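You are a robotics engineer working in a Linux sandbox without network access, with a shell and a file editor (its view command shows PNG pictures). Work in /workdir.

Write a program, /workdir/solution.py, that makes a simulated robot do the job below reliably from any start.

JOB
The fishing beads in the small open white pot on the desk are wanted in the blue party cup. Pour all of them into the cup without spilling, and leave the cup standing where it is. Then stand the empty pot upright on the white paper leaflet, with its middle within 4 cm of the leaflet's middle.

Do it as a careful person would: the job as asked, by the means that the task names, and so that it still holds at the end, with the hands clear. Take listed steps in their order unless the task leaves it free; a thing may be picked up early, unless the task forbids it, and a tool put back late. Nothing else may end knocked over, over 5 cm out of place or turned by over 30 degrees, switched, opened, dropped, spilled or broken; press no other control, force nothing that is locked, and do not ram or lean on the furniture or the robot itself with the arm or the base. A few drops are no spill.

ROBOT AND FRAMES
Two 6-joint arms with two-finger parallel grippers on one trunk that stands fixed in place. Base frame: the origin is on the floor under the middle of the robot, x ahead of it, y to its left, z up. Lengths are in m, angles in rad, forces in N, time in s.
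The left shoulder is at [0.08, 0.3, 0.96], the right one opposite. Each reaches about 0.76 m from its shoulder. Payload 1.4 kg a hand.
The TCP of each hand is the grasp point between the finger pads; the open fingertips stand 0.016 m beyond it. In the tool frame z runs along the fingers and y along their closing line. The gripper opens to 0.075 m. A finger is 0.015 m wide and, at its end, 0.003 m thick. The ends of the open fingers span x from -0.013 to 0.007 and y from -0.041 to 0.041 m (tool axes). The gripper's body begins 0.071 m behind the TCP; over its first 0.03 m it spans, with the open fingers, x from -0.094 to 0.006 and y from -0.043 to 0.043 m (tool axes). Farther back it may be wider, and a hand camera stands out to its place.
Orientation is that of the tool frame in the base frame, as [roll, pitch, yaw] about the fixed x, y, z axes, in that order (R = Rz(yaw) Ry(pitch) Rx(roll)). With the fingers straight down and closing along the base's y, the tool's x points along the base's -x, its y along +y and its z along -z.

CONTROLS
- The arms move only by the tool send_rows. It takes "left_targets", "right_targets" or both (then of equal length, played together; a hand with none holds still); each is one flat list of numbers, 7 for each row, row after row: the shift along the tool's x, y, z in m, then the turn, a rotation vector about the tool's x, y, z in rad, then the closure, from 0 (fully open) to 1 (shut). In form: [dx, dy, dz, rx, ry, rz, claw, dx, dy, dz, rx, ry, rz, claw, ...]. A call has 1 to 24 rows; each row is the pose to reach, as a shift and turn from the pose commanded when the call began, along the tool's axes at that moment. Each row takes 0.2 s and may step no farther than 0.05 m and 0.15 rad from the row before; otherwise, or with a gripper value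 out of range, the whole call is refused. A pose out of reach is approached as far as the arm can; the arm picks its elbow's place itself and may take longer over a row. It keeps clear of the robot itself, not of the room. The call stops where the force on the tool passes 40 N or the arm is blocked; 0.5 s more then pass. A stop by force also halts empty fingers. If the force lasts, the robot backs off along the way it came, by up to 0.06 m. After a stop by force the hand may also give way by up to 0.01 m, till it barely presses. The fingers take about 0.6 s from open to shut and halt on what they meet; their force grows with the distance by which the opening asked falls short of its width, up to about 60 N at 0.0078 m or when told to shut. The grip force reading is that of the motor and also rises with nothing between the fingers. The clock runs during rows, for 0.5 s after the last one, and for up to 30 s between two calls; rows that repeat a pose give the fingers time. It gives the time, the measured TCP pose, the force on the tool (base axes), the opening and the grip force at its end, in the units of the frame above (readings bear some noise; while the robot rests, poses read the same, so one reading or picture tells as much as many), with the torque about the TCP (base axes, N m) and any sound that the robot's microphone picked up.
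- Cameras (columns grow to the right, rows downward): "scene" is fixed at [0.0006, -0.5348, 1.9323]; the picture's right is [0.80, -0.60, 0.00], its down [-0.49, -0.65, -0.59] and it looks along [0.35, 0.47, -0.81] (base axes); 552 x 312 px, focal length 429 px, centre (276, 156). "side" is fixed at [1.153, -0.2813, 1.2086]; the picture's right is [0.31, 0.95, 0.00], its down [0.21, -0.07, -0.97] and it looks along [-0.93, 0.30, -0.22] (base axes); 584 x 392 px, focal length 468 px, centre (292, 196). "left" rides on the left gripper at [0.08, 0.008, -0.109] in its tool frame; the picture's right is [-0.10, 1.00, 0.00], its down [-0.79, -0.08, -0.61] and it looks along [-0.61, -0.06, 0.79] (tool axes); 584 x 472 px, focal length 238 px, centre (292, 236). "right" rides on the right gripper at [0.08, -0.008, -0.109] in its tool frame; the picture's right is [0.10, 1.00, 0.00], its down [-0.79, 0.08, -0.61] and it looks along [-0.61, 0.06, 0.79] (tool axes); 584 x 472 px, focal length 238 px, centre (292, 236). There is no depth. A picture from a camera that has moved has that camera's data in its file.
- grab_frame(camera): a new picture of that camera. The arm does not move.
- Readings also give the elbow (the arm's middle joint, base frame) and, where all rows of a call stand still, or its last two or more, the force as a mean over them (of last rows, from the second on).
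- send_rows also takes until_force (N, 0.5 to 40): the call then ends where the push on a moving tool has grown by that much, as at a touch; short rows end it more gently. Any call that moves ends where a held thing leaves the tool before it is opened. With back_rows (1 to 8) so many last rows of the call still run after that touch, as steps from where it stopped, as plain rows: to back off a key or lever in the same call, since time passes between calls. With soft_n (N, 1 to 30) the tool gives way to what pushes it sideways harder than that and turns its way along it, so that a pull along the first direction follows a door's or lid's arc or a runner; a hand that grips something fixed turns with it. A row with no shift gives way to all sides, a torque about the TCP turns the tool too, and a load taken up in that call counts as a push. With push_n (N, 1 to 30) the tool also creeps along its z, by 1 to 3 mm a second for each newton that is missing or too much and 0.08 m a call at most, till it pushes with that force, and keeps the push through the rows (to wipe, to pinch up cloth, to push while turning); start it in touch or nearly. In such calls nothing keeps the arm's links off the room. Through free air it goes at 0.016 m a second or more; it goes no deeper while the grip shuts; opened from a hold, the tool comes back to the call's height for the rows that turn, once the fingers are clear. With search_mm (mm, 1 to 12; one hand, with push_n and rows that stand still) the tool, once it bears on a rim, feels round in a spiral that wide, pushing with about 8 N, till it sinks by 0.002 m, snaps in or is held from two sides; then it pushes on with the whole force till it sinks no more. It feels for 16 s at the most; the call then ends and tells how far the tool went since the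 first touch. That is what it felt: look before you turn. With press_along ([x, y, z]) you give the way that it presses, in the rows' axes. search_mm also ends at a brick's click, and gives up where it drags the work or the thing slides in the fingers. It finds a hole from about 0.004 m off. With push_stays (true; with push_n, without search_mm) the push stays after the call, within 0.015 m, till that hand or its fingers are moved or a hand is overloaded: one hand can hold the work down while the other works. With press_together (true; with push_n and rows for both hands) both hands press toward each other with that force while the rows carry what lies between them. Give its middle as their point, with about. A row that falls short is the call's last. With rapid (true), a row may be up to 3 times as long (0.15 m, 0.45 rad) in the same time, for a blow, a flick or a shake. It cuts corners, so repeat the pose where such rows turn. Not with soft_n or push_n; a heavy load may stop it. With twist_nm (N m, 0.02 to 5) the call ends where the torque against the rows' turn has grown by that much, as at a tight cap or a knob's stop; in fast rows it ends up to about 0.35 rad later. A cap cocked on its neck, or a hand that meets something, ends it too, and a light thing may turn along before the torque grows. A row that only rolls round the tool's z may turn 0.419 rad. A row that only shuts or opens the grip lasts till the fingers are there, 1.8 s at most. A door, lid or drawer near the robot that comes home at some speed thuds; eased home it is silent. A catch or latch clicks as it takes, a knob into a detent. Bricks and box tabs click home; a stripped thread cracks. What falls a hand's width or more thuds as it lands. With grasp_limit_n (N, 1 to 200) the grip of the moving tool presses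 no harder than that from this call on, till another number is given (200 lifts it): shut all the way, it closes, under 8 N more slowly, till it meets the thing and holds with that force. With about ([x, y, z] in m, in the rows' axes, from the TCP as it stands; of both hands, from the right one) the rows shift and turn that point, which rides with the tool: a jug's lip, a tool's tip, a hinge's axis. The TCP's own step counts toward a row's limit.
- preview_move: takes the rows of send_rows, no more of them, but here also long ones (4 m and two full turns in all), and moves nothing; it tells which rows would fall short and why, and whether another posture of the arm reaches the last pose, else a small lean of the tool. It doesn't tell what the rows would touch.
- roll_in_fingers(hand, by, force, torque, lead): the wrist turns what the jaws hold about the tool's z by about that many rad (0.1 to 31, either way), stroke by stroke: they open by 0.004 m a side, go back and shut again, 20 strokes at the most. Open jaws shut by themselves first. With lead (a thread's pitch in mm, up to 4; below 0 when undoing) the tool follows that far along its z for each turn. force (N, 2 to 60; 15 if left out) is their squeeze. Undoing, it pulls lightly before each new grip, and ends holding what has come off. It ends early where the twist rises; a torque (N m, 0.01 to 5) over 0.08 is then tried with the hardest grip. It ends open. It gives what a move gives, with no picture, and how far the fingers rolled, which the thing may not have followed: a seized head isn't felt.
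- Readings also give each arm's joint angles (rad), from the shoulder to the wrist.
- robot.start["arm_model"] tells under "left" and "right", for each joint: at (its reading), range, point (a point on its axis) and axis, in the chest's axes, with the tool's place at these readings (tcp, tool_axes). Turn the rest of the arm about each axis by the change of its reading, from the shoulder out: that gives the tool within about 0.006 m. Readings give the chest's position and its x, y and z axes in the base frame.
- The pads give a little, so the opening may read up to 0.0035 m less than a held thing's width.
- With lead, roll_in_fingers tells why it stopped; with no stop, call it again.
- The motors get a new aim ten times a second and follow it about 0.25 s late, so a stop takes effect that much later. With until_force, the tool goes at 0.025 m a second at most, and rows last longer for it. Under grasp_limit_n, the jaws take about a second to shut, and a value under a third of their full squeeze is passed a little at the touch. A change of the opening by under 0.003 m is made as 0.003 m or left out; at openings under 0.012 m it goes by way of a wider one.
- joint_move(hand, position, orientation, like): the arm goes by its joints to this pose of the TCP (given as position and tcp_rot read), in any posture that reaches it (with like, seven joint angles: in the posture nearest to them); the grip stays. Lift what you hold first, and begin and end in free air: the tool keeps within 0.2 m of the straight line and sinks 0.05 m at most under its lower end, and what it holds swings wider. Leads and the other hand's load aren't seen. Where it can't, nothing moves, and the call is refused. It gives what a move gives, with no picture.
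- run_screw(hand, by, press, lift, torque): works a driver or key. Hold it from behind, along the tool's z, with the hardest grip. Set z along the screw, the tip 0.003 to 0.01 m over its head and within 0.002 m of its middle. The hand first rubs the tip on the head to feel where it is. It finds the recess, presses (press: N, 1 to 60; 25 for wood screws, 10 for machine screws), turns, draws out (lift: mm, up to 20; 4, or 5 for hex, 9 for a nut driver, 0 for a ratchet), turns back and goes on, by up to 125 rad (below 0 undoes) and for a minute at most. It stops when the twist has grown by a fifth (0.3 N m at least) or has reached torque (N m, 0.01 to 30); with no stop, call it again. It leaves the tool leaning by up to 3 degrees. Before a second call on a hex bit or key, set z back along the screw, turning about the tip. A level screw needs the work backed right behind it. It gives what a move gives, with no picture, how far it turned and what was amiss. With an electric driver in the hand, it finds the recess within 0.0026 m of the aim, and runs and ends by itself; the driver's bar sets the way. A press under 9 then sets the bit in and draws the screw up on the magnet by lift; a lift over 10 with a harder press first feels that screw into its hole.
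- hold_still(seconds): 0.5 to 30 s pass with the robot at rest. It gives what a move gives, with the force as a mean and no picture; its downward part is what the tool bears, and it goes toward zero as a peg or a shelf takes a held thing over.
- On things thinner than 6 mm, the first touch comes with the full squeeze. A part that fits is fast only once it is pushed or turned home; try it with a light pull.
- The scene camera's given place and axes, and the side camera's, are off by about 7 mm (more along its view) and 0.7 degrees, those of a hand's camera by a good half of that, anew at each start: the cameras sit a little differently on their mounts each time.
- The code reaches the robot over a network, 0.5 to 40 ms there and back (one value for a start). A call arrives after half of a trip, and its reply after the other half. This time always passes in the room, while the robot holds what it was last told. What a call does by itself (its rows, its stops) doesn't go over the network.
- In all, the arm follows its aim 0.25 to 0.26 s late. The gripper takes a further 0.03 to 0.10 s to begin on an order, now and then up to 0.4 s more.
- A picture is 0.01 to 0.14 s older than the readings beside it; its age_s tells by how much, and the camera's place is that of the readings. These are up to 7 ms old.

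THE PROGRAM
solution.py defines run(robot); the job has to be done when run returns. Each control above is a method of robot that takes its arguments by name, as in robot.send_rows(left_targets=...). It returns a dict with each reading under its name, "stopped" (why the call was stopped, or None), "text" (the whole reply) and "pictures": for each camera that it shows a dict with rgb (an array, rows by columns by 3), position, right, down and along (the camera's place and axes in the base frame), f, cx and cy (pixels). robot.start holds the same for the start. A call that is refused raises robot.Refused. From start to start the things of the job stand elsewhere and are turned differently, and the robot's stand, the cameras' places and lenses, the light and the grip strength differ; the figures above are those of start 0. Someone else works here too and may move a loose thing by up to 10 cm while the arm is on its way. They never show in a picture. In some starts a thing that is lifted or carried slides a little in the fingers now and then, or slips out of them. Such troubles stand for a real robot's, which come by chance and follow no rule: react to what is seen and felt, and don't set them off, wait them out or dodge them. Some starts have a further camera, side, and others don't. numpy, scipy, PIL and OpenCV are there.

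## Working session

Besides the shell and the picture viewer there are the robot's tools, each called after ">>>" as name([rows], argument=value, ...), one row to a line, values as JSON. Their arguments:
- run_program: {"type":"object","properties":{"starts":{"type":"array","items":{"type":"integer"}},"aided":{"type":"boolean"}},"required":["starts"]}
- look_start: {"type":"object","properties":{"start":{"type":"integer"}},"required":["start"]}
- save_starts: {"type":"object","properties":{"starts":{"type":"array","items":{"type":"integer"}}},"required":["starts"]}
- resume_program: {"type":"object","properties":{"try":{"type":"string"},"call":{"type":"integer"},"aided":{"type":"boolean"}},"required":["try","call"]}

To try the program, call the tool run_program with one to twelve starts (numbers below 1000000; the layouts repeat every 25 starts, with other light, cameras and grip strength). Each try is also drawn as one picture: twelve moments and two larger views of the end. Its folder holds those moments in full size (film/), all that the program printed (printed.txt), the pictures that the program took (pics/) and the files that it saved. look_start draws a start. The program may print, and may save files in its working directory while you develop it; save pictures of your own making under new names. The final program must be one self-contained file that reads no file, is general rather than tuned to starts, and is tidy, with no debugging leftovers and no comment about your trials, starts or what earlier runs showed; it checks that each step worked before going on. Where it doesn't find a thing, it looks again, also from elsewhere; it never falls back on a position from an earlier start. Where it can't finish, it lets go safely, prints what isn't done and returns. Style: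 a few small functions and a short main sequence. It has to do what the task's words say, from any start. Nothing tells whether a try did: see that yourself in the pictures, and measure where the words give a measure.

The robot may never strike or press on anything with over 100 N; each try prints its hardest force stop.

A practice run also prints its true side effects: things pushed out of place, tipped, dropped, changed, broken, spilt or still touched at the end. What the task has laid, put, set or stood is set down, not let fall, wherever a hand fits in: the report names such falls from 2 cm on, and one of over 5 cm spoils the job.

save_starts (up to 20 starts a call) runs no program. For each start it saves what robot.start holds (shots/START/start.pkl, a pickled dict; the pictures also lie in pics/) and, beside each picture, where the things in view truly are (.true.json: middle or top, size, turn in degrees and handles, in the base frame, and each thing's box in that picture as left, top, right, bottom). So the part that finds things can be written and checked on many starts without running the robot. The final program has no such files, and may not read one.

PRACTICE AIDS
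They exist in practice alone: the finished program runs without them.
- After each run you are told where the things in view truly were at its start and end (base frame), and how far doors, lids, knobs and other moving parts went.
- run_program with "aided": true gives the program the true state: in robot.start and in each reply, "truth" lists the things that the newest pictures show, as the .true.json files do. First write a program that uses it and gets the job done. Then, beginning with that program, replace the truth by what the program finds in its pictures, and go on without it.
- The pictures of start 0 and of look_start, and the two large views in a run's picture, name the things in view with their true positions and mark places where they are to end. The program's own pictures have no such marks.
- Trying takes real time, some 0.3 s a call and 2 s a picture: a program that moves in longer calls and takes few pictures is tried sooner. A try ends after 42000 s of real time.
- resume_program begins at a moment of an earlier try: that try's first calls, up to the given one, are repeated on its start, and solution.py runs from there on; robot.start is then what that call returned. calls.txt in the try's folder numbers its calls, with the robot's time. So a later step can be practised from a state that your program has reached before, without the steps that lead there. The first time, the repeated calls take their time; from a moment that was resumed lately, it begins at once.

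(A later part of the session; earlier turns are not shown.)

```bash
cd /workdir && cp dev/main.py solution.py && wc solution.py && cat solution.py
```

```text
  410  2261 17658 solution.py
"""Pour the beads from the white pot into the blue cup, then stand the pot on the leaflet.

The left hand holds the pot from the side with its fingers slanting down, so that its camera
looks into the pot and past it. Things are found by matching their outlines to the picture.
Poses are those of the hand frame: the tool frame, turned so that z is the held pot's axis.
"""
from collections import namedtuple
from contextlib import suppress

import cv2
import numpy as np
from scipy.optimize import least_squares, minimize
from scipy.spatial.transform import Rotation

DEG = np.pi / 180
UP = np.array([0.0, 0.0, 1.0])
DESK_Z, CRUISE_Z = 0.76, 0.97
POT_R, POT_H, CUP_R, CUP_H = 0.028, 0.06, 0.0505, 0.118
GRIP_DEPTH, GRIP_FORCE = 0.026, 20
HAND = Rotation.from_euler("xy", [180, -40], degrees=True).as_matrix()
# Rough joint angles for each tilt of the pot, in degrees.
POSTURES = {0: (0.3, 1.0, 1.2, 0.8, 0.9, 1.75), 45: (0.4, 1.0, 0.6, 0.8, 1.4, 1.75),
            90: (0.4, 1.05, 0.9, 0.1, 1.25, 0.95), 130: (0.4, 0.95, 1.5, -1.1, 1.15, 0.8)}
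# Places of the hand from which to look over the desk.
LOOKOUTS = [(0.48, 0.10), (0.48, 0.25), (0.48, 0.35), (0.42, -0.02), (0.38, 0.18), (0.56, 0.18)]
RNG = np.random.default_rng(0)


class Trouble(Exception):
    """A step did not work."""


def turned(rotvec):
    return Rotation.from_rotvec(rotvec).as_matrix()


def level_distance(a, b):
    return np.linalg.norm((a - b)[..., :2], axis=-1)


# ---- Finding things. An outline is a list of (line, how much lighter and bluer its inside is).

def ring(radius, height=0.0, angles=np.linspace(0, 2 * np.pi, 41)):
    return np.stack(np.broadcast_arrays(radius * np.cos(angles), radius * np.sin(angles), height), -1)


def pot_outline(eye, blur):
    """Both flanks of the thin bright rim."""
    flank = blur * np.linalg.norm(eye, axis=1, keepdims=True)
    return [(ring(POT_R - 0.0008 + flank), (50, 0)), (ring(POT_R - 0.0008 - flank), (-50, 0))]


def cup_outline(eye, blur):
    """The white rim, its inner edge on the near side, and the tapering blue wall."""
    height = np.interp(np.arange(21), [0, 7, 13, 20], [-0.025, -0.116, -0.116, -0.025])
    side = np.interp(np.arange(21), [7, 13], [-1, 1])
    facing = np.arctan2(eye[:, 1:2], eye[:, :1])
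    width = np.arccos(np.clip((0.048 + 0.133 * eye[:, 2:]) / np.hypot(eye[:, :1], eye[:, 1:2]), 0, 1))
    return [(ring(CUP_R, -0.002), (30, 0)),
            (ring(CUP_R - 0.0044, 0, facing + np.linspace(-2, 2, 21)), (-30, 0)),
            (ring(0.048 + 0.133 * height, height, facing + width * side), (0, 16))]


def leaflet_outline(eye, blur):
    """The sheet's border and its dark emblem."""
    border = np.c_[np.interp(np.arange(65) / 16, range(5), [1, 1, -1, -1, 1]) * 0.0575,
                   np.interp(np.arange(65) / 16, range(5), [-1, 1, 1, -1, -1]) * 0.1, np.zeros(65)]
    return [(border, (30, 30)), (ring(1) * [0.0095, 0.012, 0] + [0.004, 0.0575, 0], (-16, 0))]


Thing = namedtuple("Thing", "name outline height blurs yaw_spread least_match")
POT = Thing("pot", pot_outline, POT_H, (2, 1.2), 0, 0.38)
CUP = Thing("cup", cup_outline, CUP_H, (4, 1.5), 0, 0.36)
LEAFLET = Thing("leaflet", leaflet_outline, 0, (4, 1.5), 3, 0.5)


def project(pic, points):
    local = (points - pic["position"]) @ np.c_[pic["right"], pic["down"], pic["along"]]
    return local[..., :2] / np.maximum(local[..., 2:], 0.01) * pic["f"] + [pic["cx"], pic["cy"]]


def edge_map(pic, blur):
    """Gradients of lightness and of blueness, without those of the held pot."""
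    log = cv2.GaussianBlur(np.log(pic["rgb"].astype(np.float32) + 15), (0, 0), blur)
    channels = log.min(2), log[..., 2] - log[..., :2].mean(2)
    edges = blur * np.dstack([slope for channel in channels for slope in np.gradient(channel)])
    edges[pic["held"]] = 0
    return edges


def match(pic, edges, blur, thing, poses):
    """For each pose (place, lean, yaw), the share of the outline that lies on fitting edges."""
    R = turned(poses[:, 3:] * [1, 1, 0]) @ turned(poses[:, 3:] * UP)
    eye = np.einsum("nij,ni->nj", R, pic["position"] - poses[:, :3])
    hits, shown = [], []
    for line, (lighter, bluer) in thing.outline(eye, blur / pic["f"]):
        pixels = project(pic, line @ R.transpose(0, 2, 1) + poses[:, None, :3]).astype(np.float32)
        middle, course = (pixels[:, 1:] + pixels[:, :-1]) / 2, np.diff(pixels, axis=1)
        slope = cv2.remap(edges, middle, None, cv2.INTER_LINEAR)
        slope = lighter * slope[..., :2] + bluer * slope[..., 2:]
        strength, length = np.linalg.norm(slope, axis=2), np.linalg.norm(course, axis=2)
        inward = (slope[..., 1] * course[..., 1] - slope[..., 0] * course[..., 0]) / (strength * length + 1e-6)
        hits.append(np.maximum(inward, 0) ** 6 * strength / (strength + 1))
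        shown.append((strength > 0) & (length > 0.01))
    return np.hstack(hits).mean(1) / np.hstack(shown).mean(1).clip(0.75)


def fit(pic, thing, guess, spread):
    """The middle of the thing's top, sought within about spread of guess; None if not seen."""
    def score(poses):
        return match(pic, edges, blur, thing, poses) - 0.004 * (((poses - centre) / (scale + 1e-9)) ** 2).sum(1)

    centre, scale = np.r_[guess, 0, 0, 0], np.array([spread, spread, 0.02, 0.05, 0.05, thing.yaw_spread])
    step = np.minimum(scale, [0.004, 0.004, 0.004, 0.03, 0.03, 0.05])
    poses = centre + scale * RNG.normal(size=(int(min(30000, 400000 * spread)), 6))
    for blur in thing.blurs:
        edges = edge_map(pic, blur)
        poses = poses[np.argsort(-score(poses))[:200]]
        scores = score(poses)
        for size in np.geomspace(0.5, 0.1, 30) * blur:
            trials = poses + size * step * RNG.normal(size=poses.shape)
            gain = score(trials) - scores
            poses[gain > 0], scores = trials[gain > 0], scores + gain.clip(0)
    start = poses[scores.argmax()]
    best = minimize(lambda x: -score((start + step * x)[None])[0], np.zeros(6), method="Nelder-Mead",
                    options=dict(initial_simplex=np.eye(7, 6) / 2, xatol=0.03))
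    return (start + step * best.x)[:3] if -best.fun > thing.least_match else None


def disc(pic, centre, radius):
    """The pixels covered by a level disc."""
    mask = np.zeros(pic["rgb"].shape[:2], np.uint8)
    return cv2.fillConvexPoly(mask, project(pic, centre + ring(radius)).round().astype(np.int32), 1) > 0


def has_beads(pic):
    """Whether anything brown shows inside the held pot."""
    inside = cv2.erode(pic["held"].astype(np.uint8), np.ones((23, 23), np.uint8)) > 0
    red, green, blue = np.log(cv2.blur(pic["rgb"].astype(np.float32), (3, 3))[inside] + 10).T
    brown = red - (green + blue) / 2
    return (brown > np.percentile(brown, 30) + 0.3).sum() > 6


# ---- Moving the arm.

class Arm:
    """The left arm, with what is known of the pot in its hand and of the cup."""

    def __init__(self, robot):
        self.robot, self.reading, self.closure = robot, robot.start, 0.0
        self.rim = self.taken_from = self.cup = None
        model, chest = robot.start["arm_model"]["left"], np.array(robot.start["chest position"])
        self.used = np.linalg.norm(model["axis"], axis=1) > 0.5
        self.at, self.range, self.axes, points = (
            np.array(model[key])[self.used] for key in ("at", "range", "axis", "point"))
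        self.points = points + chest
        self.start = model["tcp"] + chest, Rotation.from_matrix(np.transpose(model["tool_axes"]) @ HAND).as_matrix()

    def pose(self):
        tool = Rotation.from_euler("xyz", self.reading["left_tcp_rot"]).as_matrix()
        return np.array(self.reading["left_position"]), tool @ HAND

    def joints(self):
        return np.array(self.reading["left_joint angles"])[self.used]

    def holding(self):
        return self.closure > 0 and self.reading["left_opening"] > POT_R * 1.5

    def pose_at(self, joints):
        p, R = self.start
        for point, turn in zip(self.points[::-1], turned(self.axes * (joints - self.at)[:, None])[::-1]):
            p, R = point + turn @ (p - point), turn @ R
        return p, R

    def solve(self, miss, tilt):
        """The joint angles that make miss(p, R) least, near the posture that suits the pot's tilt."""
        def cost(q):
            cramped = np.maximum(0, 0.35 - np.minimum(q - low, high - q))
            return np.r_[miss(*self.pose_at(q)), 0.01 * cramped, 0.002 * (q - near), 0.0015 * (q[4] - 1.3)]

        near = np.array([np.interp(tilt, list(POSTURES), angles) for angles in zip(*POSTURES.values())])
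        low, high = self.range.T + [[0.07], [-0.07]]
        low[2] = 0.3
        return least_squares(cost, near, bounds=(low, high), xtol=1e-4).x

    def send(self, poses):
        """Rows count from the measured pose, so each call also makes up for the joints' lag."""
        p0, R0 = self.pose()
        rows = [np.r_[HAND @ R0.T @ (p - p0), HAND @ Rotation.from_matrix(R0.T @ R).as_rotvec(), self.closure]
                for p, R in poses]
        self.reading = self.robot.send_rows(left_targets=np.ravel(rows).tolist(), grasp_limit_n=GRIP_FORCE)
        if self.reading["stopped"]:
            raise Trouble(self.reading["stopped"])

    def move(self, goal, within=0.03, pace=0.07):
        """Go to these joint angles, at pace rad a row, until the hand is within that distance of its aim."""
        for _ in range(4):
            rows = np.clip(np.ceil(np.linalg.norm(goal - self.joints()) / pace), 1, 24)
            self.send([self.pose_at(q) for q in np.linspace(self.joints(), goal, int(rows) + 1)[1:]])
            if np.linalg.norm(self.pose()[0] - self.pose_at(goal)[0]) < within:
                return

    def shift(self, by):
        p, R = self.pose()
        self.send([(p + part * by, R) for part in np.linspace(0, 1, 3 + int(np.linalg.norm(by) / 0.015))[1:]])

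    def grip(self, closure):
        self.closure = closure
        self.send([self.pose()])


def upright(arm, place):
    """Joint angles for the hand at this place, with the pot upright and the wrist drawn in toward the robot."""
    reach = (place - arm.points[0]) * [1, 1, 0]
    heading = turned(-60 * DEG * UP) @ reach / np.linalg.norm(reach)
    return arm.solve(lambda p, R: np.r_[p - place, 0.3 * (R[:, 2] - UP), 0.025 * (R[:, 0] - heading)], 0)


def tilted(arm, tilt, extra_gap=0.0):
    """Joint angles for the pot tilted by so many degrees, with its lip over the cup's middle."""
    def miss(p, R):
        axis = R[:, 2]
        outward = axis * [1, 1, 0] / (np.hypot(*axis[:2]) + 1e-6)
        error = p + R @ arm.rim + behind * outward - arm.cup - above * UP
        low_side = np.arctan2(-R[2, 1], -R[2, 0])
        return np.r_[error * [pull, pull, 1], 0.3 * (np.arccos(axis[2]) - angle),
                     0.006 * np.sin(angle) * (low_side + 55 * DEG)]

    angle = tilt * DEG
    gap = np.interp(tilt, [0, 45, 60, 75, 90], [0.13, 0.11, 0.067, 0.042, 0.03])
    above = gap + extra_gap + POT_R * np.sin(angle)
    behind = np.interp(tilt, [0, 40, 100, 130], [0, 0.013, 0.013, 0.004]) + POT_R * np.cos(angle)
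    pull = np.interp(tilt, [0, 45, 65], [0.03, 0.06, 1])
    joints = arm.solve(miss, tilt)
    if tilt > 75 and not extra_gap and np.linalg.norm(miss(*arm.pose_at(joints))[:3]) > 0.012:
        raise Trouble("the cup is out of reach")
    return joints


def travel(arm, place, within=0.03):
    """Take the upright hand to a place; unless it is already over it, by way of the cruising height."""
    here = arm.pose()[0]
    if level_distance(here, place) > 0.03:
        for stop in (here, place):
            if stop[2] < CRUISE_Z - 0.02:
                arm.move(upright(arm, np.r_[stop[:2], CRUISE_Z]))
    arm.move(upright(arm, place), within)


# ---- Looking.

def look(arm):
    """Take a picture. If the pot is held, measure where its rim is in the hand and mark it."""
    pic = dict(arm.robot.grab_frame(camera="left")["pictures"]["left"])
    pic["held"] = np.zeros(pic["rgb"].shape[:2], bool)
    if arm.rim is not None:
        p, R = arm.pose()
        axes = {name: pic[name] @ R for name in ("right", "down", "along")}
        from_hand = dict(pic, position=(pic["position"] - p) @ R, **axes)
        rim = fit(from_hand, POT, arm.rim, 0.01)
        if rim is None:
            raise Trouble("the pot no longer sits in the hand")
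        arm.rim, pic["held"] = rim, disc(from_hand, rim, POT_R + 0.003)
    return pic


def check_grip(arm):
    """Take a picture and make sure that the fingers are still well below the pot's rim."""
    pic = look(arm)
    if arm.rim[2] < GRIP_DEPTH / 2:
        raise Trouble("the pot has slid in the fingers")
    return pic


def search(arm, thing, lookouts):
    """Look from one place after another until the thing is seen."""
    for x, y in lookouts:
        if np.linalg.norm(arm.pose()[0] - [x, y, CRUISE_Z]) > 0.03:
            travel(arm, np.array([x, y, CRUISE_Z]))
        below = arm.pose()[0] + 0.1 * arm.pose()[1][:, 0]
        found = fit(look(arm), thing, np.r_[below[:2], DESK_Z + thing.height], 0.12)
        if found is not None:
            return found
    raise Trouble(f"the {thing.name} is not to be seen")


# ---- The steps.

def close_in(arm, pot):
    """Lower the open fingers round the pot, looking anew after every move."""
    stages = [(0.1, 0.025), (0.04, 0.006), (0.005, 0.006), (-GRIP_DEPTH, 0.005)]
    for _ in range(14):
        height, tolerance = stages[0]
        travel(arm, pot + height * UP, tolerance)
        seen = fit(look(arm), POT, pot, 0.015)
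        if seen is None or level_distance(seen, pot) > 0.035:
            raise Trouble("the pot is not where it was")
        pot = seen
        if np.linalg.norm(pot + height * UP - arm.pose()[0]) < tolerance:
            stages.pop(0)
        if not stages:
            return pot
    raise Trouble("the fingers can't be brought round the pot")


def pick_up(arm):
    """Find the cup and the pot, grip the pot and lift it."""
    arm.cup = search(arm, CUP, LOOKOUTS)
    arm.taken_from = close_in(arm, search(arm, POT, LOOKOUTS))
    arm.rim = GRIP_DEPTH * UP
    arm.grip(1.0)
    for height in (arm.taken_from[2] + 0.01, CRUISE_Z):
        if not arm.holding():
            raise Trouble("the pot is not between the fingers")
        travel(arm, np.r_[arm.taken_from[:2], height], 0.015)
        check_grip(arm)


def aim_at_cup(arm, tilt):
    """Tilt the pot this far, with its lip over the cup where the camera now sees it."""
    for _ in range(3):
        arm.move(tilted(arm, tilt), 0.008, 0.06)
        was, seen = arm.cup, fit(check_grip(arm), CUP, arm.cup, 0.05)
        if seen is None:
            raise Trouble("the cup is not where it was")
        arm.cup = seen
        if level_distance(seen, was) < 0.015:
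            return


def pour(arm):
    """Aim before the beads run, tip on slowly until the pot is empty, and tip it back."""
    try:
        arm.move(tilted(arm, 25))
        for tilt in (45, 58, 68, 76):
            aim_at_cup(arm, tilt)
        for tilt in range(80, 129, 4):
            arm.move(tilted(arm, tilt), 0.007, 0.03)
        for _ in range(4):
            if not has_beads(look(arm)):
                return
            for tilt in (120, 135):
                arm.move(tilted(arm, tilt), 0.007)
        raise Trouble("beads are left in the pot")
    finally:
        for tilt in (115, 95, 75, 50, 25):
            if arm.pose()[1][2, 2] < np.cos(tilt * DEG):
                arm.move(tilted(arm, tilt, 0.025))


def set_down(arm, rim_place):
    """Lower the pot until the desk stops it, ease off, let go and draw the hand back."""
    place = rim_place - arm.pose_at(upright(arm, rim_place))[1] @ arm.rim
    for stop in (place + 0.05 * UP, place + 0.025 * UP):
        if arm.pose()[0][2] > stop[2] or level_distance(arm.pose()[0], stop) > 0.03:
            travel(arm, stop, 0.01)
    heights = [arm.pose()[0][2]]
    while len(heights) < 15:
        arm.shift(-0.005 * UP)
        heights.append(arm.pose()[0][2])
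        patience = 4 if heights[-1] < place[2] + 0.018 else 7
        if len(heights) >= patience and heights[-patience] - heights[-1] < 0.003:
            break
    arm.shift((0.005 * (len(heights) - 1) - (heights[0] - heights[-1])) * UP)
    release(arm)


def release(arm):
    arm.rim = None
    arm.grip(0.0)
    arm.shift(0.05 * UP - 0.04 * arm.pose()[1][:, 0])


def stand_on_leaflet(arm):
    """Set the pot down on the leaflet's middle, then look at where it stands."""
    leaflet = search(arm, LEAFLET, LOOKOUTS[1:] + LOOKOUTS[:1])
    lookout = arm.pose()[0]
    set_down(arm, np.r_[leaflet[:2], arm.taken_from[2]])
    leaflet = search(arm, LEAFLET, [lookout[:2]] + LOOKOUTS)
    pot = fit(look(arm), POT, leaflet + POT_H * UP, 0.03)
    if pot is None or level_distance(pot, leaflet) > 0.03:
        raise Trouble("the pot does not stand in the middle of the leaflet")


def let_go(arm):
    """Put a held pot back where it was taken from, and raise the open hand."""
    if arm.holding():
        set_down(arm, arm.taken_from)
    elif arm.closure:
        release(arm)
    travel(arm, np.r_[arm.pose()[0][:2], CRUISE_Z])


def run(robot):
    arm = Arm(robot)
    steps = [(pour, "pour the beads into the cup"), (stand_on_leaflet, "stand the pot on the leaflet")]
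    for _ in range(8):
        try:
            let_go(arm)
            pick_up(arm)
            while steps:
                steps[0][0](arm)
                steps.pop(0)
            print("Done.")
            return
        except (Trouble, robot.Refused) as why:
            print("Starting over:", why)
    with suppress(Trouble, robot.Refused):
        let_go(arm)
    print("Not done:", "; ".join(words for _, words in steps))
```

>>> run_program(starts=[200,201,202,203,204,205,206,207,208,209,210,211])

```text
start 200: the program ran to its end; ended at 102 s after 74 calls; force stops 0; side effects: none; picture: runs/013_start200/film.png
truly, at the start (base frame, m): bead pot middle [0.439, 0.021, 0.79], turned 78.0 degrees; blue party cup middle [0.585, 0.007, 0.822], turned 126.0 degrees; reel leaflet middle [0.541, 0.152, 0.761], turned -45.0 degrees; humidity dial middle [0.359, 0.503, 0.798], turned to 0.0 degrees (shut 0.0, open 180.0); silver swivel middle [0.67, 0.211, 0.813], turned -66.0 degrees; clear swivel box lid middle [0.704, 0.217, 0.827], turned to -0.0 degrees (shut 0.0, open 110.0); gold swivel middle [0.693, 0.182, 0.813], turned -46.0 degrees; clear swivel box middle [0.707, 0.22, 0.816], turned -51.0 degrees; black reel case lid middle [0.703, 0.205, 0.805], turned to -0.0 degrees (shut 0.0, open 110.0); black reel case middle [0.705, 0.207, 0.781], turned -41.0 degrees; tan stone middle [0.639, -0.082, 0.778], turned -25.0 degrees; control key middle [0.684, -0.112, 0.783], slid to -0.0 (shut 0.0, open 0.003); gold swivel middle [0.746, 0.224, 0.812], turned -57.0 degrees; alt key middle [0.709, -0.136, 0.783], slid to -0.0 (shut 0.0, open 0.003); left shift key middle [0.701, -0.097, 0.783], slid to -0.0 (shut 0.0, open 0.003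); z key middle [0.723, -0.119, 0.783], slid to -0.0 (shut 0.0, open 0.003)
truly, at the end (base frame, m): bead pot middle [0.538, 0.139, 0.791], turned 98.0 degrees; blue party cup middle [0.585, 0.007, 0.822], turned 126.0 degrees; reel leaflet middle [0.541, 0.152, 0.761], turned -45.0 degrees; silver swivel middle [0.67, 0.211, 0.813], turned -66.0 degrees; silver swivel middle [0.688, 0.225, 0.813], turned -65.0 degrees; clear swivel box lid middle [0.704, 0.217, 0.827], turned to -0.0 degrees (shut 0.0, open 110.0); gold swivel middle [0.693, 0.182, 0.813], turned -46.0 degrees; silver swivel middle [0.706, 0.242, 0.812], turned -42.0 degrees; clear swivel box middle [0.707, 0.22, 0.816], turned -51.0 degrees; black reel case lid middle [0.703, 0.205, 0.805], turned to -0.0 degrees (shut 0.0, open 110.0); gold swivel middle [0.713, 0.197, 0.813], turned -50.0 degrees; silver swivel middle [0.719, 0.255, 0.812], turned -49.0 degrees; gold swivel middle [0.728, 0.212, 0.813], turned -54.0 degrees; black reel case middle [0.705, 0.207, 0.781], turned -41.0 degrees; gold swivel middle [0.746, 0.224, 0.812], turned -57.0 degrees; humidity dial middle [0.359, 0.503, 0.798], turned to 0.0 degrees (shut 0.0, open 180.0)
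truly, parts that move: humidity dial turns from 0 (shut) to 180 (open) degrees: 0 at the start, 0 to 0 on the way, 0 at the end; clear swivel box lid turns from 0 (shut) to 110 (open) degrees: -0 at the start, -0 to -0 on the way, -0 at the end; black reel case lid turns from 0 (shut) to 110 (open) degrees: -0 at the start, -0 to -0 on the way, -0 at the end; control key slides from 0 (shut) to 3 (open) mm: -0 at the start, -0 to -0 on the way, -0 at the end; alt key slides from 0 (shut) to 3 (open) mm: -0 at the start, -0 to -0 on the way, -0 at the end; left shift key slides from 0 (shut) to 3 (open) mm: -0 at the start, -0 to -0 on the way, -0 at the end; z key slides from 0 (shut) to 3 (open) mm: -0 at the start, -0 to -0 on the way, -0 at the end; x key slides from 0 (shut) to 3 (open) mm: -0 at the start, -0 to -0 on the way, -0 at the end
Done.

start 201: the program ran to its end; ended at 111 s after 83 calls; force stops 0; side effects: none; picture: runs/013_start201/film.png
truly, at the start (base frame, m): bead pot middle [0.464, -0.062, 0.79], turned 163.0 degrees; blue party cup middle [0.646, -0.062, 0.822], turned 40.0 degrees; reel leaflet middle [0.576, 0.046, 0.761], turned -45.0 degrees; humidity dial middle [0.395, 0.397, 0.798], turned to 0.0 degrees (shut 0.0, open 180.0); tan stone middle [0.674, -0.188, 0.778], turned -25.0 degrees; control key middle [0.72, -0.218, 0.783], slid to -0.0 (shut 0.0, open 0.003); alt key middle [0.745, -0.243, 0.783], slid to -0.0 (shut 0.0, open 0.003); left shift key middle [0.736, -0.203, 0.783], slid to -0.0 (shut 0.0, open 0.003); silver swivel middle [0.706, 0.105, 0.813], turned -66.0 degrees; z key middle [0.758, -0.225, 0.783], slid to -0.0 (shut 0.0, open 0.003); caps key middle [0.748, -0.187, 0.783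], slid to -0.0 (shut 0.0, open 0.003); silver swivel middle [0.741, 0.136, 0.812], turned -42.0 degrees; x key middle [0.772, -0.239, 0.783], slid to -0.0 (shut 0.0, open 0.003); clear swivel box lid middle [0.74, 0.111, 0.827], turned to -0.0 degrees (shut 0.0, open 110.0); a key middle [0.768, -0.206, 0.783], slid to -0.0 (shut 0.0, open 0.003); tab key middle [0.76, -0.17, 0.783], slid to -0.0 (shut 0.0, open 0.003)
truly, at the end (base frame, m): bead pot middle [0.579, 0.049, 0.791], turned 165.0 degrees; blue party cup middle [0.646, -0.062, 0.822], turned 40.0 degrees; reel leaflet middle [0.576, 0.046, 0.761], turned -45.0 degrees; humidity dial middle [0.395, 0.397, 0.798], turned to 0.0 degrees (shut 0.0, open 180.0); silver swivel middle [0.706, 0.105, 0.813], turned -66.0 degrees; tan stone middle [0.674, -0.188, 0.778], turned -25.0 degrees; silver swivel middle [0.724, 0.119, 0.813], turned -65.0 degrees; silver swivel middle [0.741, 0.136, 0.812], turned -42.0 degrees; clear swivel box lid middle [0.74, 0.111, 0.827], turned to -0.0 degrees (shut 0.0, open 110.0); silver swivel middle [0.754, 0.149, 0.812], turned -49.0 degrees; clear swivel box middle [0.743, 0.113, 0.816], turned -51.0 degrees; gold swivel middle [0.728, 0.076, 0.813], turned -46.0 degrees; black reel case lid middle [0.739, 0.099, 0.805], turned to -0.0 degrees (shut 0.0, open 110.0); control key middle [0.72, -0.218, 0.783], slid to -0.0 (shut 0.0, open 0.003); gold swivel middle [0.748, 0.091, 0.813], turned -50.0 degrees; gold swivel middle [0.763, 0.106, 0.813], turned -54.0 degrees
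truly, parts that move: humidity dial turns from 0 (shut) to 180 (open) degrees: 0 at the start, 0 to 0 on the way, 0 at the end; control key slides from 0 (shut) to 3 (open) mm: -0 at the start, -0 to -0 on the way, -0 at the end; alt key slides from 0 (shut) to 3 (open) mm: -0 at the start, -0 to -0 on the way, -0 at the end; left shift key slides from 0 (shut) to 3 (open) mm: -0 at the start, -0 to -0 on the way, -0 at the end; z key slides from 0 (shut) to 3 (open) mm: -0 at the start, -0 to -0 on the way, -0 at the end; caps key slides from 0 (shut) to 3 (open) mm: -0 at the start, -0 to -0 on the way, -0 at the end; x key slides from 0 (shut) to 3 (open) mm: -0 at the start, -0 to -0 on the way, -0 at the end; clear swivel box lid turns from 0 (shut) to 110 (open) degrees: -0 at the start, -0 to -0 on the way, -0 at the end
Done.

start 202: the program ran to its end; ended at 108 s after 70 calls; force stops 0; side effects: none; picture: runs/013_start202/film.png
truly, at the start (base frame, m): bead pot middle [0.411, -0.019, 0.79], turned -133.0 degrees; blue party cup middle [0.617, -0.004, 0.822], turned -139.0 degrees; reel leaflet middle [0.506, 0.117, 0.761], turned -45.0 degrees; humidity dial middle [0.324, 0.468, 0.798], turned to 0.0 degrees (shut 0.0, open 180.0); silver swivel middle [0.635, 0.175, 0.813], turned -66.0 degrees; silver swivel middle [0.653, 0.19, 0.813], turned -65.0 degrees; tan stone middle [0.603, -0.117, 0.778], turned -25.0 degrees; silver swivel middle [0.67, 0.206, 0.812], turned -42.0 degrees; clear swivel box lid middle [0.669, 0.182, 0.827], turned to -0.0 degrees (shut 0.0, open 110.0); silver swivel middle [0.684, 0.219, 0.812], turned -49.0 degrees; clear swivel box middle [0.672, 0.184, 0.816], turned -51.0 degrees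; gold swivel middle [0.658, 0.146, 0.813], turned -46.0 degrees; black reel case lid middle [0.668, 0.17, 0.805], turned to -0.0 degrees (shut 0.0, open 110.0); control key middle [0.649, -0.147, 0.783], slid to -0.0 (shut 0.0, open 0.003); gold swivel middle [0.678, 0.162, 0.813], turned -50.0 degrees; black reel case middle [0.67, 0.172, 0.781], turned -41.0 degrees
truly, at the end (base frame, m): bead pot middle [0.506, 0.112, 0.791], turned -114.0 degrees; blue party cup middle [0.617, -0.004, 0.822], turned -139.0 degrees; reel leaflet middle [0.506, 0.117, 0.761], turned -45.0 degrees; humidity dial middle [0.324, 0.468, 0.798], turned to 0.0 degrees (shut 0.0, open 180.0); silver swivel middle [0.635, 0.175, 0.813], turned -66.0 degrees; silver swivel middle [0.653, 0.19, 0.813], turned -65.0 degrees; silver swivel middle [0.67, 0.206, 0.812], turned -42.0 degrees; tan stone middle [0.603, -0.117, 0.778], turned -25.0 degrees; silver swivel middle [0.684, 0.219, 0.812], turned -49.0 degrees; clear swivel box lid middle [0.669, 0.182, 0.827], turned to -0.0 degrees (shut 0.0, open 110.0); clear swivel box middle [0.672, 0.184, 0.816], turned -51.0 degrees; black reel case lid middle [0.668, 0.17, 0.805], turned to -0.0 degrees (shut 0.0, open 110.0); alt key middle [0.674, -0.172, 0.783], slid to -0.0 (shut 0.0, open 0.003); gold swivel middle [0.658, 0.146, 0.813], turned -46.0 degrees; gold swivel middle [0.678, 0.162, 0.813], turned -50.0 degrees; gold swivel middle [0.693, 0.177, 0.813], turned -54.0 degrees
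truly, parts that move: humidity dial turns from 0 (shut) to 180 (open) degrees: 0 at the start, 0 to 0 on the way, 0 at the end; clear swivel box lid turns from 0 (shut) to 110 (open) degrees: -0 at the start, -0 to -0 on the way, -0 at the end; black reel case lid turns from 0 (shut) to 110 (open) degrees: -0 at the start, -0 to -0 on the way, -0 at the end; control key slides from 0 (shut) to 3 (open) mm: -0 at the start, -0 to -0 on the way, -0 at the end; alt key slides from 0 (shut) to 3 (open) mm: -0 at the start, -0 to -0 on the way, -0 at the end; left shift key slides from 0 (shut) to 3 (open) mm: -0 at the start, -0 to -0 on the way, -0 at the end; z key slides from 0 (shut) to 3 (open) mm: -0 at the start, -0 to -0 on the way, -0 at the end; caps key slides from 0 (shut) to 3 (open) mm: -0 at the start, -0 to -0 on the way, -0 at the end
Done.

start 203: the program ran to its end; ended at 99 s after 70 calls; force stops 0; side effects: none; picture: runs/013_start203/film.png
truly, at the start (base frame, m): bead pot middle [0.384, 0.004, 0.79], turned -154.0 degrees; blue party cup middle [0.518, -0.054, 0.822], turned -64.0 degrees; reel leaflet middle [0.506, 0.117, 0.761], turned -45.0 degrees; humidity dial middle [0.324, 0.468, 0.798], turned to 0.0 degrees (shut 0.0, open 180.0); tan stone middle [0.603, -0.117, 0.778], turned -25.0 degrees; silver swivel middle [0.67, 0.206, 0.812], turned -42.0 degrees; clear swivel box lid middle [0.669, 0.182, 0.827], turned to -0.0 degrees (shut 0.0, open 110.0); clear swivel box middle [0.672, 0.184, 0.816], turned -51.0 degrees; control key middle [0.649, -0.147, 0.783], slid to -0.0 (shut 0.0, open 0.003); gold swivel middle [0.658, 0.146, 0.813], turned -46.0 degrees; black reel case lid middle [0.668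, 0.17, 0.805], turned to -0.0 degrees (shut 0.0, open 110.0); alt key middle [0.674, -0.172, 0.783], slid to -0.0 (shut 0.0, open 0.003); black reel case middle [0.67, 0.172, 0.781], turned -41.0 degrees; gold swivel middle [0.693, 0.177, 0.813], turned -54.0 degrees; left shift key middle [0.665, -0.132, 0.783], slid to -0.0 (shut 0.0, open 0.003); z key middle [0.687, -0.154, 0.783], slid to -0.0 (shut 0.0, open 0.003)
truly, at the end (base frame, m): bead pot middle [0.493, 0.114, 0.791], turned -134.0 degrees; blue party cup middle [0.518, -0.054, 0.822], turned -64.0 degrees; reel leaflet middle [0.506, 0.117, 0.761], turned -45.0 degrees; silver swivel middle [0.635, 0.175, 0.813], turned -66.0 degrees; silver swivel middle [0.653, 0.19, 0.813], turned -65.0 degrees; clear swivel box lid middle [0.669, 0.182, 0.827], turned to -0.0 degrees (shut 0.0, open 110.0); silver swivel middle [0.67, 0.206, 0.812], turned -42.0 degrees; clear swivel box middle [0.672, 0.184, 0.816], turned -51.0 degrees; silver swivel middle [0.684, 0.219, 0.812], turned -49.0 degrees; gold swivel middle [0.658, 0.146, 0.813], turned -46.0 degrees; black reel case lid middle [0.668, 0.17, 0.805], turned to -0.0 degrees (shut 0.0, open 110.0); gold swivel middle [0.678, 0.162, 0.813], turned -50.0 degrees; gold swivel middle [0.693, 0.177, 0.813], turned -54.0 degrees; black reel case middle [0.67, 0.172, 0.781], turned -41.0 degrees; gold swivel middle [0.711, 0.189, 0.812], turned -57.0 degrees; tan stone middle [0.603, -0.117, 0.778], turned -25.0 degrees
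truly, parts that move: humidity dial turns from 0 (shut) to 180 (open) degrees: 0 at the start, 0 to 0 on the way, 0 at the end; clear swivel box lid turns from 0 (shut) to 110 (open) degrees: -0 at the start, -0 to -0 on the way, -0 at the end; control key slides from 0 (shut) to 3 (open) mm: -0 at the start, -0 to -0 on the way, -0 at the end; black reel case lid turns from 0 (shut) to 110 (open) degrees: -0 at the start, -0 to -0 on the way, -0 at the end; alt key slides from 0 (shut) to 3 (open) mm: -0 at the start, -0 to -0 on the way, -0 at the end; left shift key slides from 0 (shut) to 3 (open) mm: -0 at the start, -0 to -0 on the way, -0 at the end; z key slides from 0 (shut) to 3 (open) mm: -0 at the start, -0 to -0 on the way, -0 at the end; x key slides from 0 (shut) to 3 (open) mm: -0 at the start, -0 to -0 on the way, -0 at the end
Done.

start 204: the program ran to its end; ended at 103 s after 75 calls; force stops 0; side effects: none; picture: runs/013_start204/film.png
truly, at the start (base frame, m): bead pot middle [0.44, -0.057, 0.79], turned -139.0 degrees; blue party cup middle [0.615, -0.042, 0.822], turned 134.0 degrees; reel leaflet middle [0.541, 0.081, 0.761], turned -45.0 degrees; humidity dial middle [0.359, 0.433, 0.798], turned to 0.0 degrees (shut 0.0, open 180.0); tan stone middle [0.639, -0.152, 0.778], turned -25.0 degrees; silver swivel middle [0.67, 0.14, 0.813], turned -66.0 degrees; control key middle [0.684, -0.182, 0.783], slid to -0.0 (shut 0.0, open 0.003); alt key middle [0.709, -0.207, 0.783], slid to -0.0 (shut 0.0, open 0.003); left shift key middle [0.701, -0.168, 0.783], slid to -0.0 (shut 0.0, open 0.003); clear swivel box lid middle [0.704, 0.146, 0.827], turned to -0.0 degrees (shut 0.0, open 110.0); clear swivel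 box middle [0.707, 0.149, 0.816], turned -51.0 degrees; black reel case lid middle [0.703, 0.134, 0.805], turned to -0.0 degrees (shut 0.0, open 110.0); z key middle [0.723, -0.19, 0.783], slid to -0.0 (shut 0.0, open 0.003); caps key middle [0.713, -0.151, 0.783], slid to -0.0 (shut 0.0, open 0.003); black reel case middle [0.705, 0.137, 0.781], turned -41.0 degrees; x key middle [0.736, -0.203, 0.783], slid to -0.0 (shut 0.0, open 0.003)
truly, at the end (base frame, m): bead pot middle [0.548, 0.091, 0.791], turned -126.0 degrees; blue party cup middle [0.615, -0.042, 0.822], turned 134.0 degrees; reel leaflet middle [0.541, 0.081, 0.761], turned -45.0 degrees; silver swivel middle [0.67, 0.14, 0.813], turned -66.0 degrees; silver swivel middle [0.688, 0.154, 0.813], turned -65.0 degrees; humidity dial middle [0.359, 0.433, 0.798], turned to 0.0 degrees (shut 0.0, open 180.0); clear swivel box lid middle [0.704, 0.146, 0.827], turned to -0.0 degrees (shut 0.0, open 110.0); silver swivel middle [0.706, 0.171, 0.812], turned -42.0 degrees; silver swivel middle [0.719, 0.184, 0.812], turned -49.0 degrees; clear swivel box middle [0.707, 0.149, 0.816], turned -51.0 degrees; gold swivel middle [0.693, 0.111, 0.813], turned -46.0 degrees; black reel case lid middle [0.703, 0.134, 0.805], turned to -0.0 degrees (shut 0.0, open 110.0); tan stone middle [0.639, -0.152, 0.778], turned -25.0 degrees; gold swivel middle [0.713, 0.127, 0.813], turned -50.0 degrees; gold swivel middle [0.728, 0.142, 0.813], turned -54.0 degrees; black reel case middle [0.705, 0.137, 0.781], turned -41.0 degrees
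truly, parts that move: humidity dial turns from 0 (shut) to 180 (open) degrees: 0 at the start, 0 to 0 on the way, 0 at the end; control key slides from 0 (shut) to 3 (open) mm: -0 at the start, -0 to -0 on the way, -0 at the end; alt key slides from 0 (shut) to 3 (open) mm: -0 at the start, -0 to -0 on the way, -0 at the end; left shift key slides from 0 (shut) to 3 (open) mm: -0 at the start, -0 to -0 on the way, -0 at the end; clear swivel box lid turns from 0 (shut) to 110 (open) degrees: -0 at the start, -0 to -0 on the way, -0 at the end; black reel case lid turns from 0 (shut) to 110 (open) degrees: -0 at the start, -0 to -0 on the way, -0 at the end; z key slides from 0 (shut) to 3 (open) mm: -0 at the start, -0 to -0 on the way, -0 at the end; caps key slides from 0 (shut) to 3 (open) mm: -0 at the start, -0 to -0 on the way, -0 at the end
Done.

start 205: the program ran to its end; ended at 106 s after 74 calls; force stops 0; side effects: none; picture: runs/013_start205/film.png
truly, at the start (base frame, m): bead pot middle [0.499, -0.028, 0.79], turned -27.0 degrees; blue party cup middle [0.64, -0.078, 0.822], turned -125.0 degrees; reel leaflet middle [0.612, 0.081, 0.761], turned -45.0 degrees; humidity dial middle [0.43, 0.433, 0.798], turned to 0.0 degrees (shut 0.0, open 180.0); dehumidifier power button middle [0.26, 0.588, 0.796], slid to -0.0 (shut 0.0, open 0.003); tan stone middle [0.71, -0.152, 0.778], turned -25.0 degrees; silver swivel middle [0.741, 0.14, 0.813], turned -66.0 degrees; control key middle [0.755, -0.182, 0.783], slid to -0.0 (shut 0.0, open 0.003); left shift key middle [0.771, -0.168, 0.783], slid to -0.0 (shut 0.0, open 0.003); clear swivel box lid middle [0.775, 0.146, 0.827], turned to -0.0 degrees (shut 0.0, open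 110.0); clear swivel box middle [0.778, 0.149, 0.816], turned -51.0 degrees; gold swivel middle [0.764, 0.111, 0.813], turned -46.0 degrees; black reel case lid middle [0.774, 0.134, 0.805], turned to -0.0 degrees (shut 0.0, open 110.0); black reel case middle [0.776, 0.137, 0.781], turned -41.0 degrees; caps key middle [0.783, -0.151, 0.783], slid to -0.0 (shut 0.0, open 0.003); tab key middle [0.795, -0.135, 0.783], slid to -0.0 (shut 0.0, open 0.003)
truly, at the end (base frame, m): bead pot middle [0.616, 0.091, 0.791], turned -13.0 degrees; blue party cup middle [0.64, -0.078, 0.822], turned -125.0 degrees; reel leaflet middle [0.612, 0.081, 0.761], turned -45.0 degrees; humidity dial middle [0.43, 0.433, 0.798], turned to 0.0 degrees (shut 0.0, open 180.0); silver swivel middle [0.741, 0.14, 0.813], turned -66.0 degrees; silver swivel middle [0.759, 0.154, 0.813], turned -65.0 degrees; clear swivel box lid middle [0.775, 0.146, 0.827], turned to -0.0 degrees (shut 0.0, open 110.0); silver swivel middle [0.776, 0.171, 0.812], turned -42.0 degrees; gold swivel middle [0.764, 0.111, 0.813], turned -46.0 degrees; clear swivel box middle [0.778, 0.149, 0.816], turned -51.0 degrees; silver swivel middle [0.79, 0.184, 0.812], turned -49.0 degrees; black reel case lid middle [0.774, 0.134, 0.805], turned to -0.0 degrees (shut 0.0, open 110.0); tan stone middle [0.71, -0.152, 0.778], turned -25.0 degrees; gold swivel middle [0.784, 0.127, 0.813], turned -50.0 degrees; gold swivel middle [0.799, 0.142, 0.813], turned -54.0 degrees; black reel case middle [0.776, 0.137, 0.781], turned -41.0 degrees
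truly, parts that move: humidity dial turns from 0 (shut) to 180 (open) degrees: 0 at the start, 0 to 0 on the way, 0 at the end; dehumidifier power button slides from 0 (shut) to 3 (open) mm: -0 at the start, -0 to -0 on the way, -0 at the end; control key slides from 0 (shut) to 3 (open) mm: -0 at the start, -0 to -0 on the way, -0 at the end; left shift key slides from 0 (shut) to 3 (open) mm: -0 at the start, -0 to -0 on the way, -0 at the end; clear swivel box lid turns from 0 (shut) to 110 (open) degrees: -0 at the start, -0 to -0 on the way, -0 at the end; black reel case lid turns from 0 (shut) to 110 (open) degrees: -0 at the start, -0 to -0 on the way, -0 at the end; caps key slides from 0 (shut) to 3 (open) mm: -0 at the start, -0 to -0 on the way, -0 at the end; tab key slides from 0 (shut) to 3 (open) mm: -0 at the start, -0 to -0 on the way, -0 at the end
Done.

start 206: the program ran to its end; ended at 103 s after 70 calls; force stops 0; side effects: none; picture: runs/013_start206/film.png
truly, at the start (base frame, m): bead pot middle [0.445, 0.008, 0.79], turned 51.0 degrees; blue party cup middle [0.665, 0.014, 0.822], turned -45.0 degrees; reel leaflet middle [0.576, 0.117, 0.761], turned -45.0 degrees; humidity dial middle [0.395, 0.468, 0.798], turned to 0.0 degrees (shut 0.0, open 180.0); silver swivel middle [0.706, 0.175, 0.813], turned -66.0 degrees; tan stone middle [0.674, -0.117, 0.778], turned -25.0 degrees; clear swivel box lid middle [0.74, 0.182, 0.827], turned to -0.0 degrees (shut 0.0, open 110.0); clear swivel box middle [0.743, 0.184, 0.816], turned -51.0 degrees; control key middle [0.72, -0.147, 0.783], slid to -0.0 (shut 0.0, open 0.003); black reel case lid middle [0.739, 0.17, 0.805], turned to -0.0 degrees (shut 0.0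, open 110.0); black reel case middle [0.74, 0.172, 0.781], turned -41.0 degrees; alt key middle [0.745, -0.172, 0.783], slid to -0.0 (shut 0.0, open 0.003); left shift key middle [0.736, -0.132, 0.783], slid to -0.0 (shut 0.0, open 0.003); z key middle [0.758, -0.154, 0.783], slid to -0.0 (shut 0.0, open 0.003); caps key middle [0.748, -0.116, 0.783], slid to -0.0 (shut 0.0, open 0.003); x key middle [0.772, -0.168, 0.783], slid to -0.0 (shut 0.0, open 0.003)
truly, at the end (base frame, m): bead pot middle [0.586, 0.115, 0.791], turned 64.0 degrees; blue party cup middle [0.665, 0.014, 0.822], turned -45.0 degrees; reel leaflet middle [0.576, 0.117, 0.761], turned -45.0 degrees; silver swivel middle [0.706, 0.175, 0.813], turned -66.0 degrees; humidity dial middle [0.395, 0.468, 0.798], turned to 0.0 degrees (shut 0.0, open 180.0); silver swivel middle [0.724, 0.19, 0.813], turned -65.0 degrees; clear swivel box lid middle [0.74, 0.182, 0.827], turned to -0.0 degrees (shut 0.0, open 110.0); silver swivel middle [0.741, 0.206, 0.812], turned -42.0 degrees; gold swivel middle [0.728, 0.146, 0.813], turned -46.0 degrees; clear swivel box middle [0.743, 0.184, 0.816], turned -51.0 degrees; black reel case lid middle [0.739, 0.17, 0.805], turned to -0.0 degrees (shut 0.0, open 110.0); silver swivel middle [0.754, 0.219, 0.812], turned -49.0 degrees; gold swivel middle [0.748, 0.162, 0.813], turned -50.0 degrees; gold swivel middle [0.763, 0.177, 0.813], turned -54.0 degrees; black reel case middle [0.74, 0.172, 0.781], turned -41.0 degrees; gold swivel middle [0.782, 0.189, 0.812], turned -57.0 degrees
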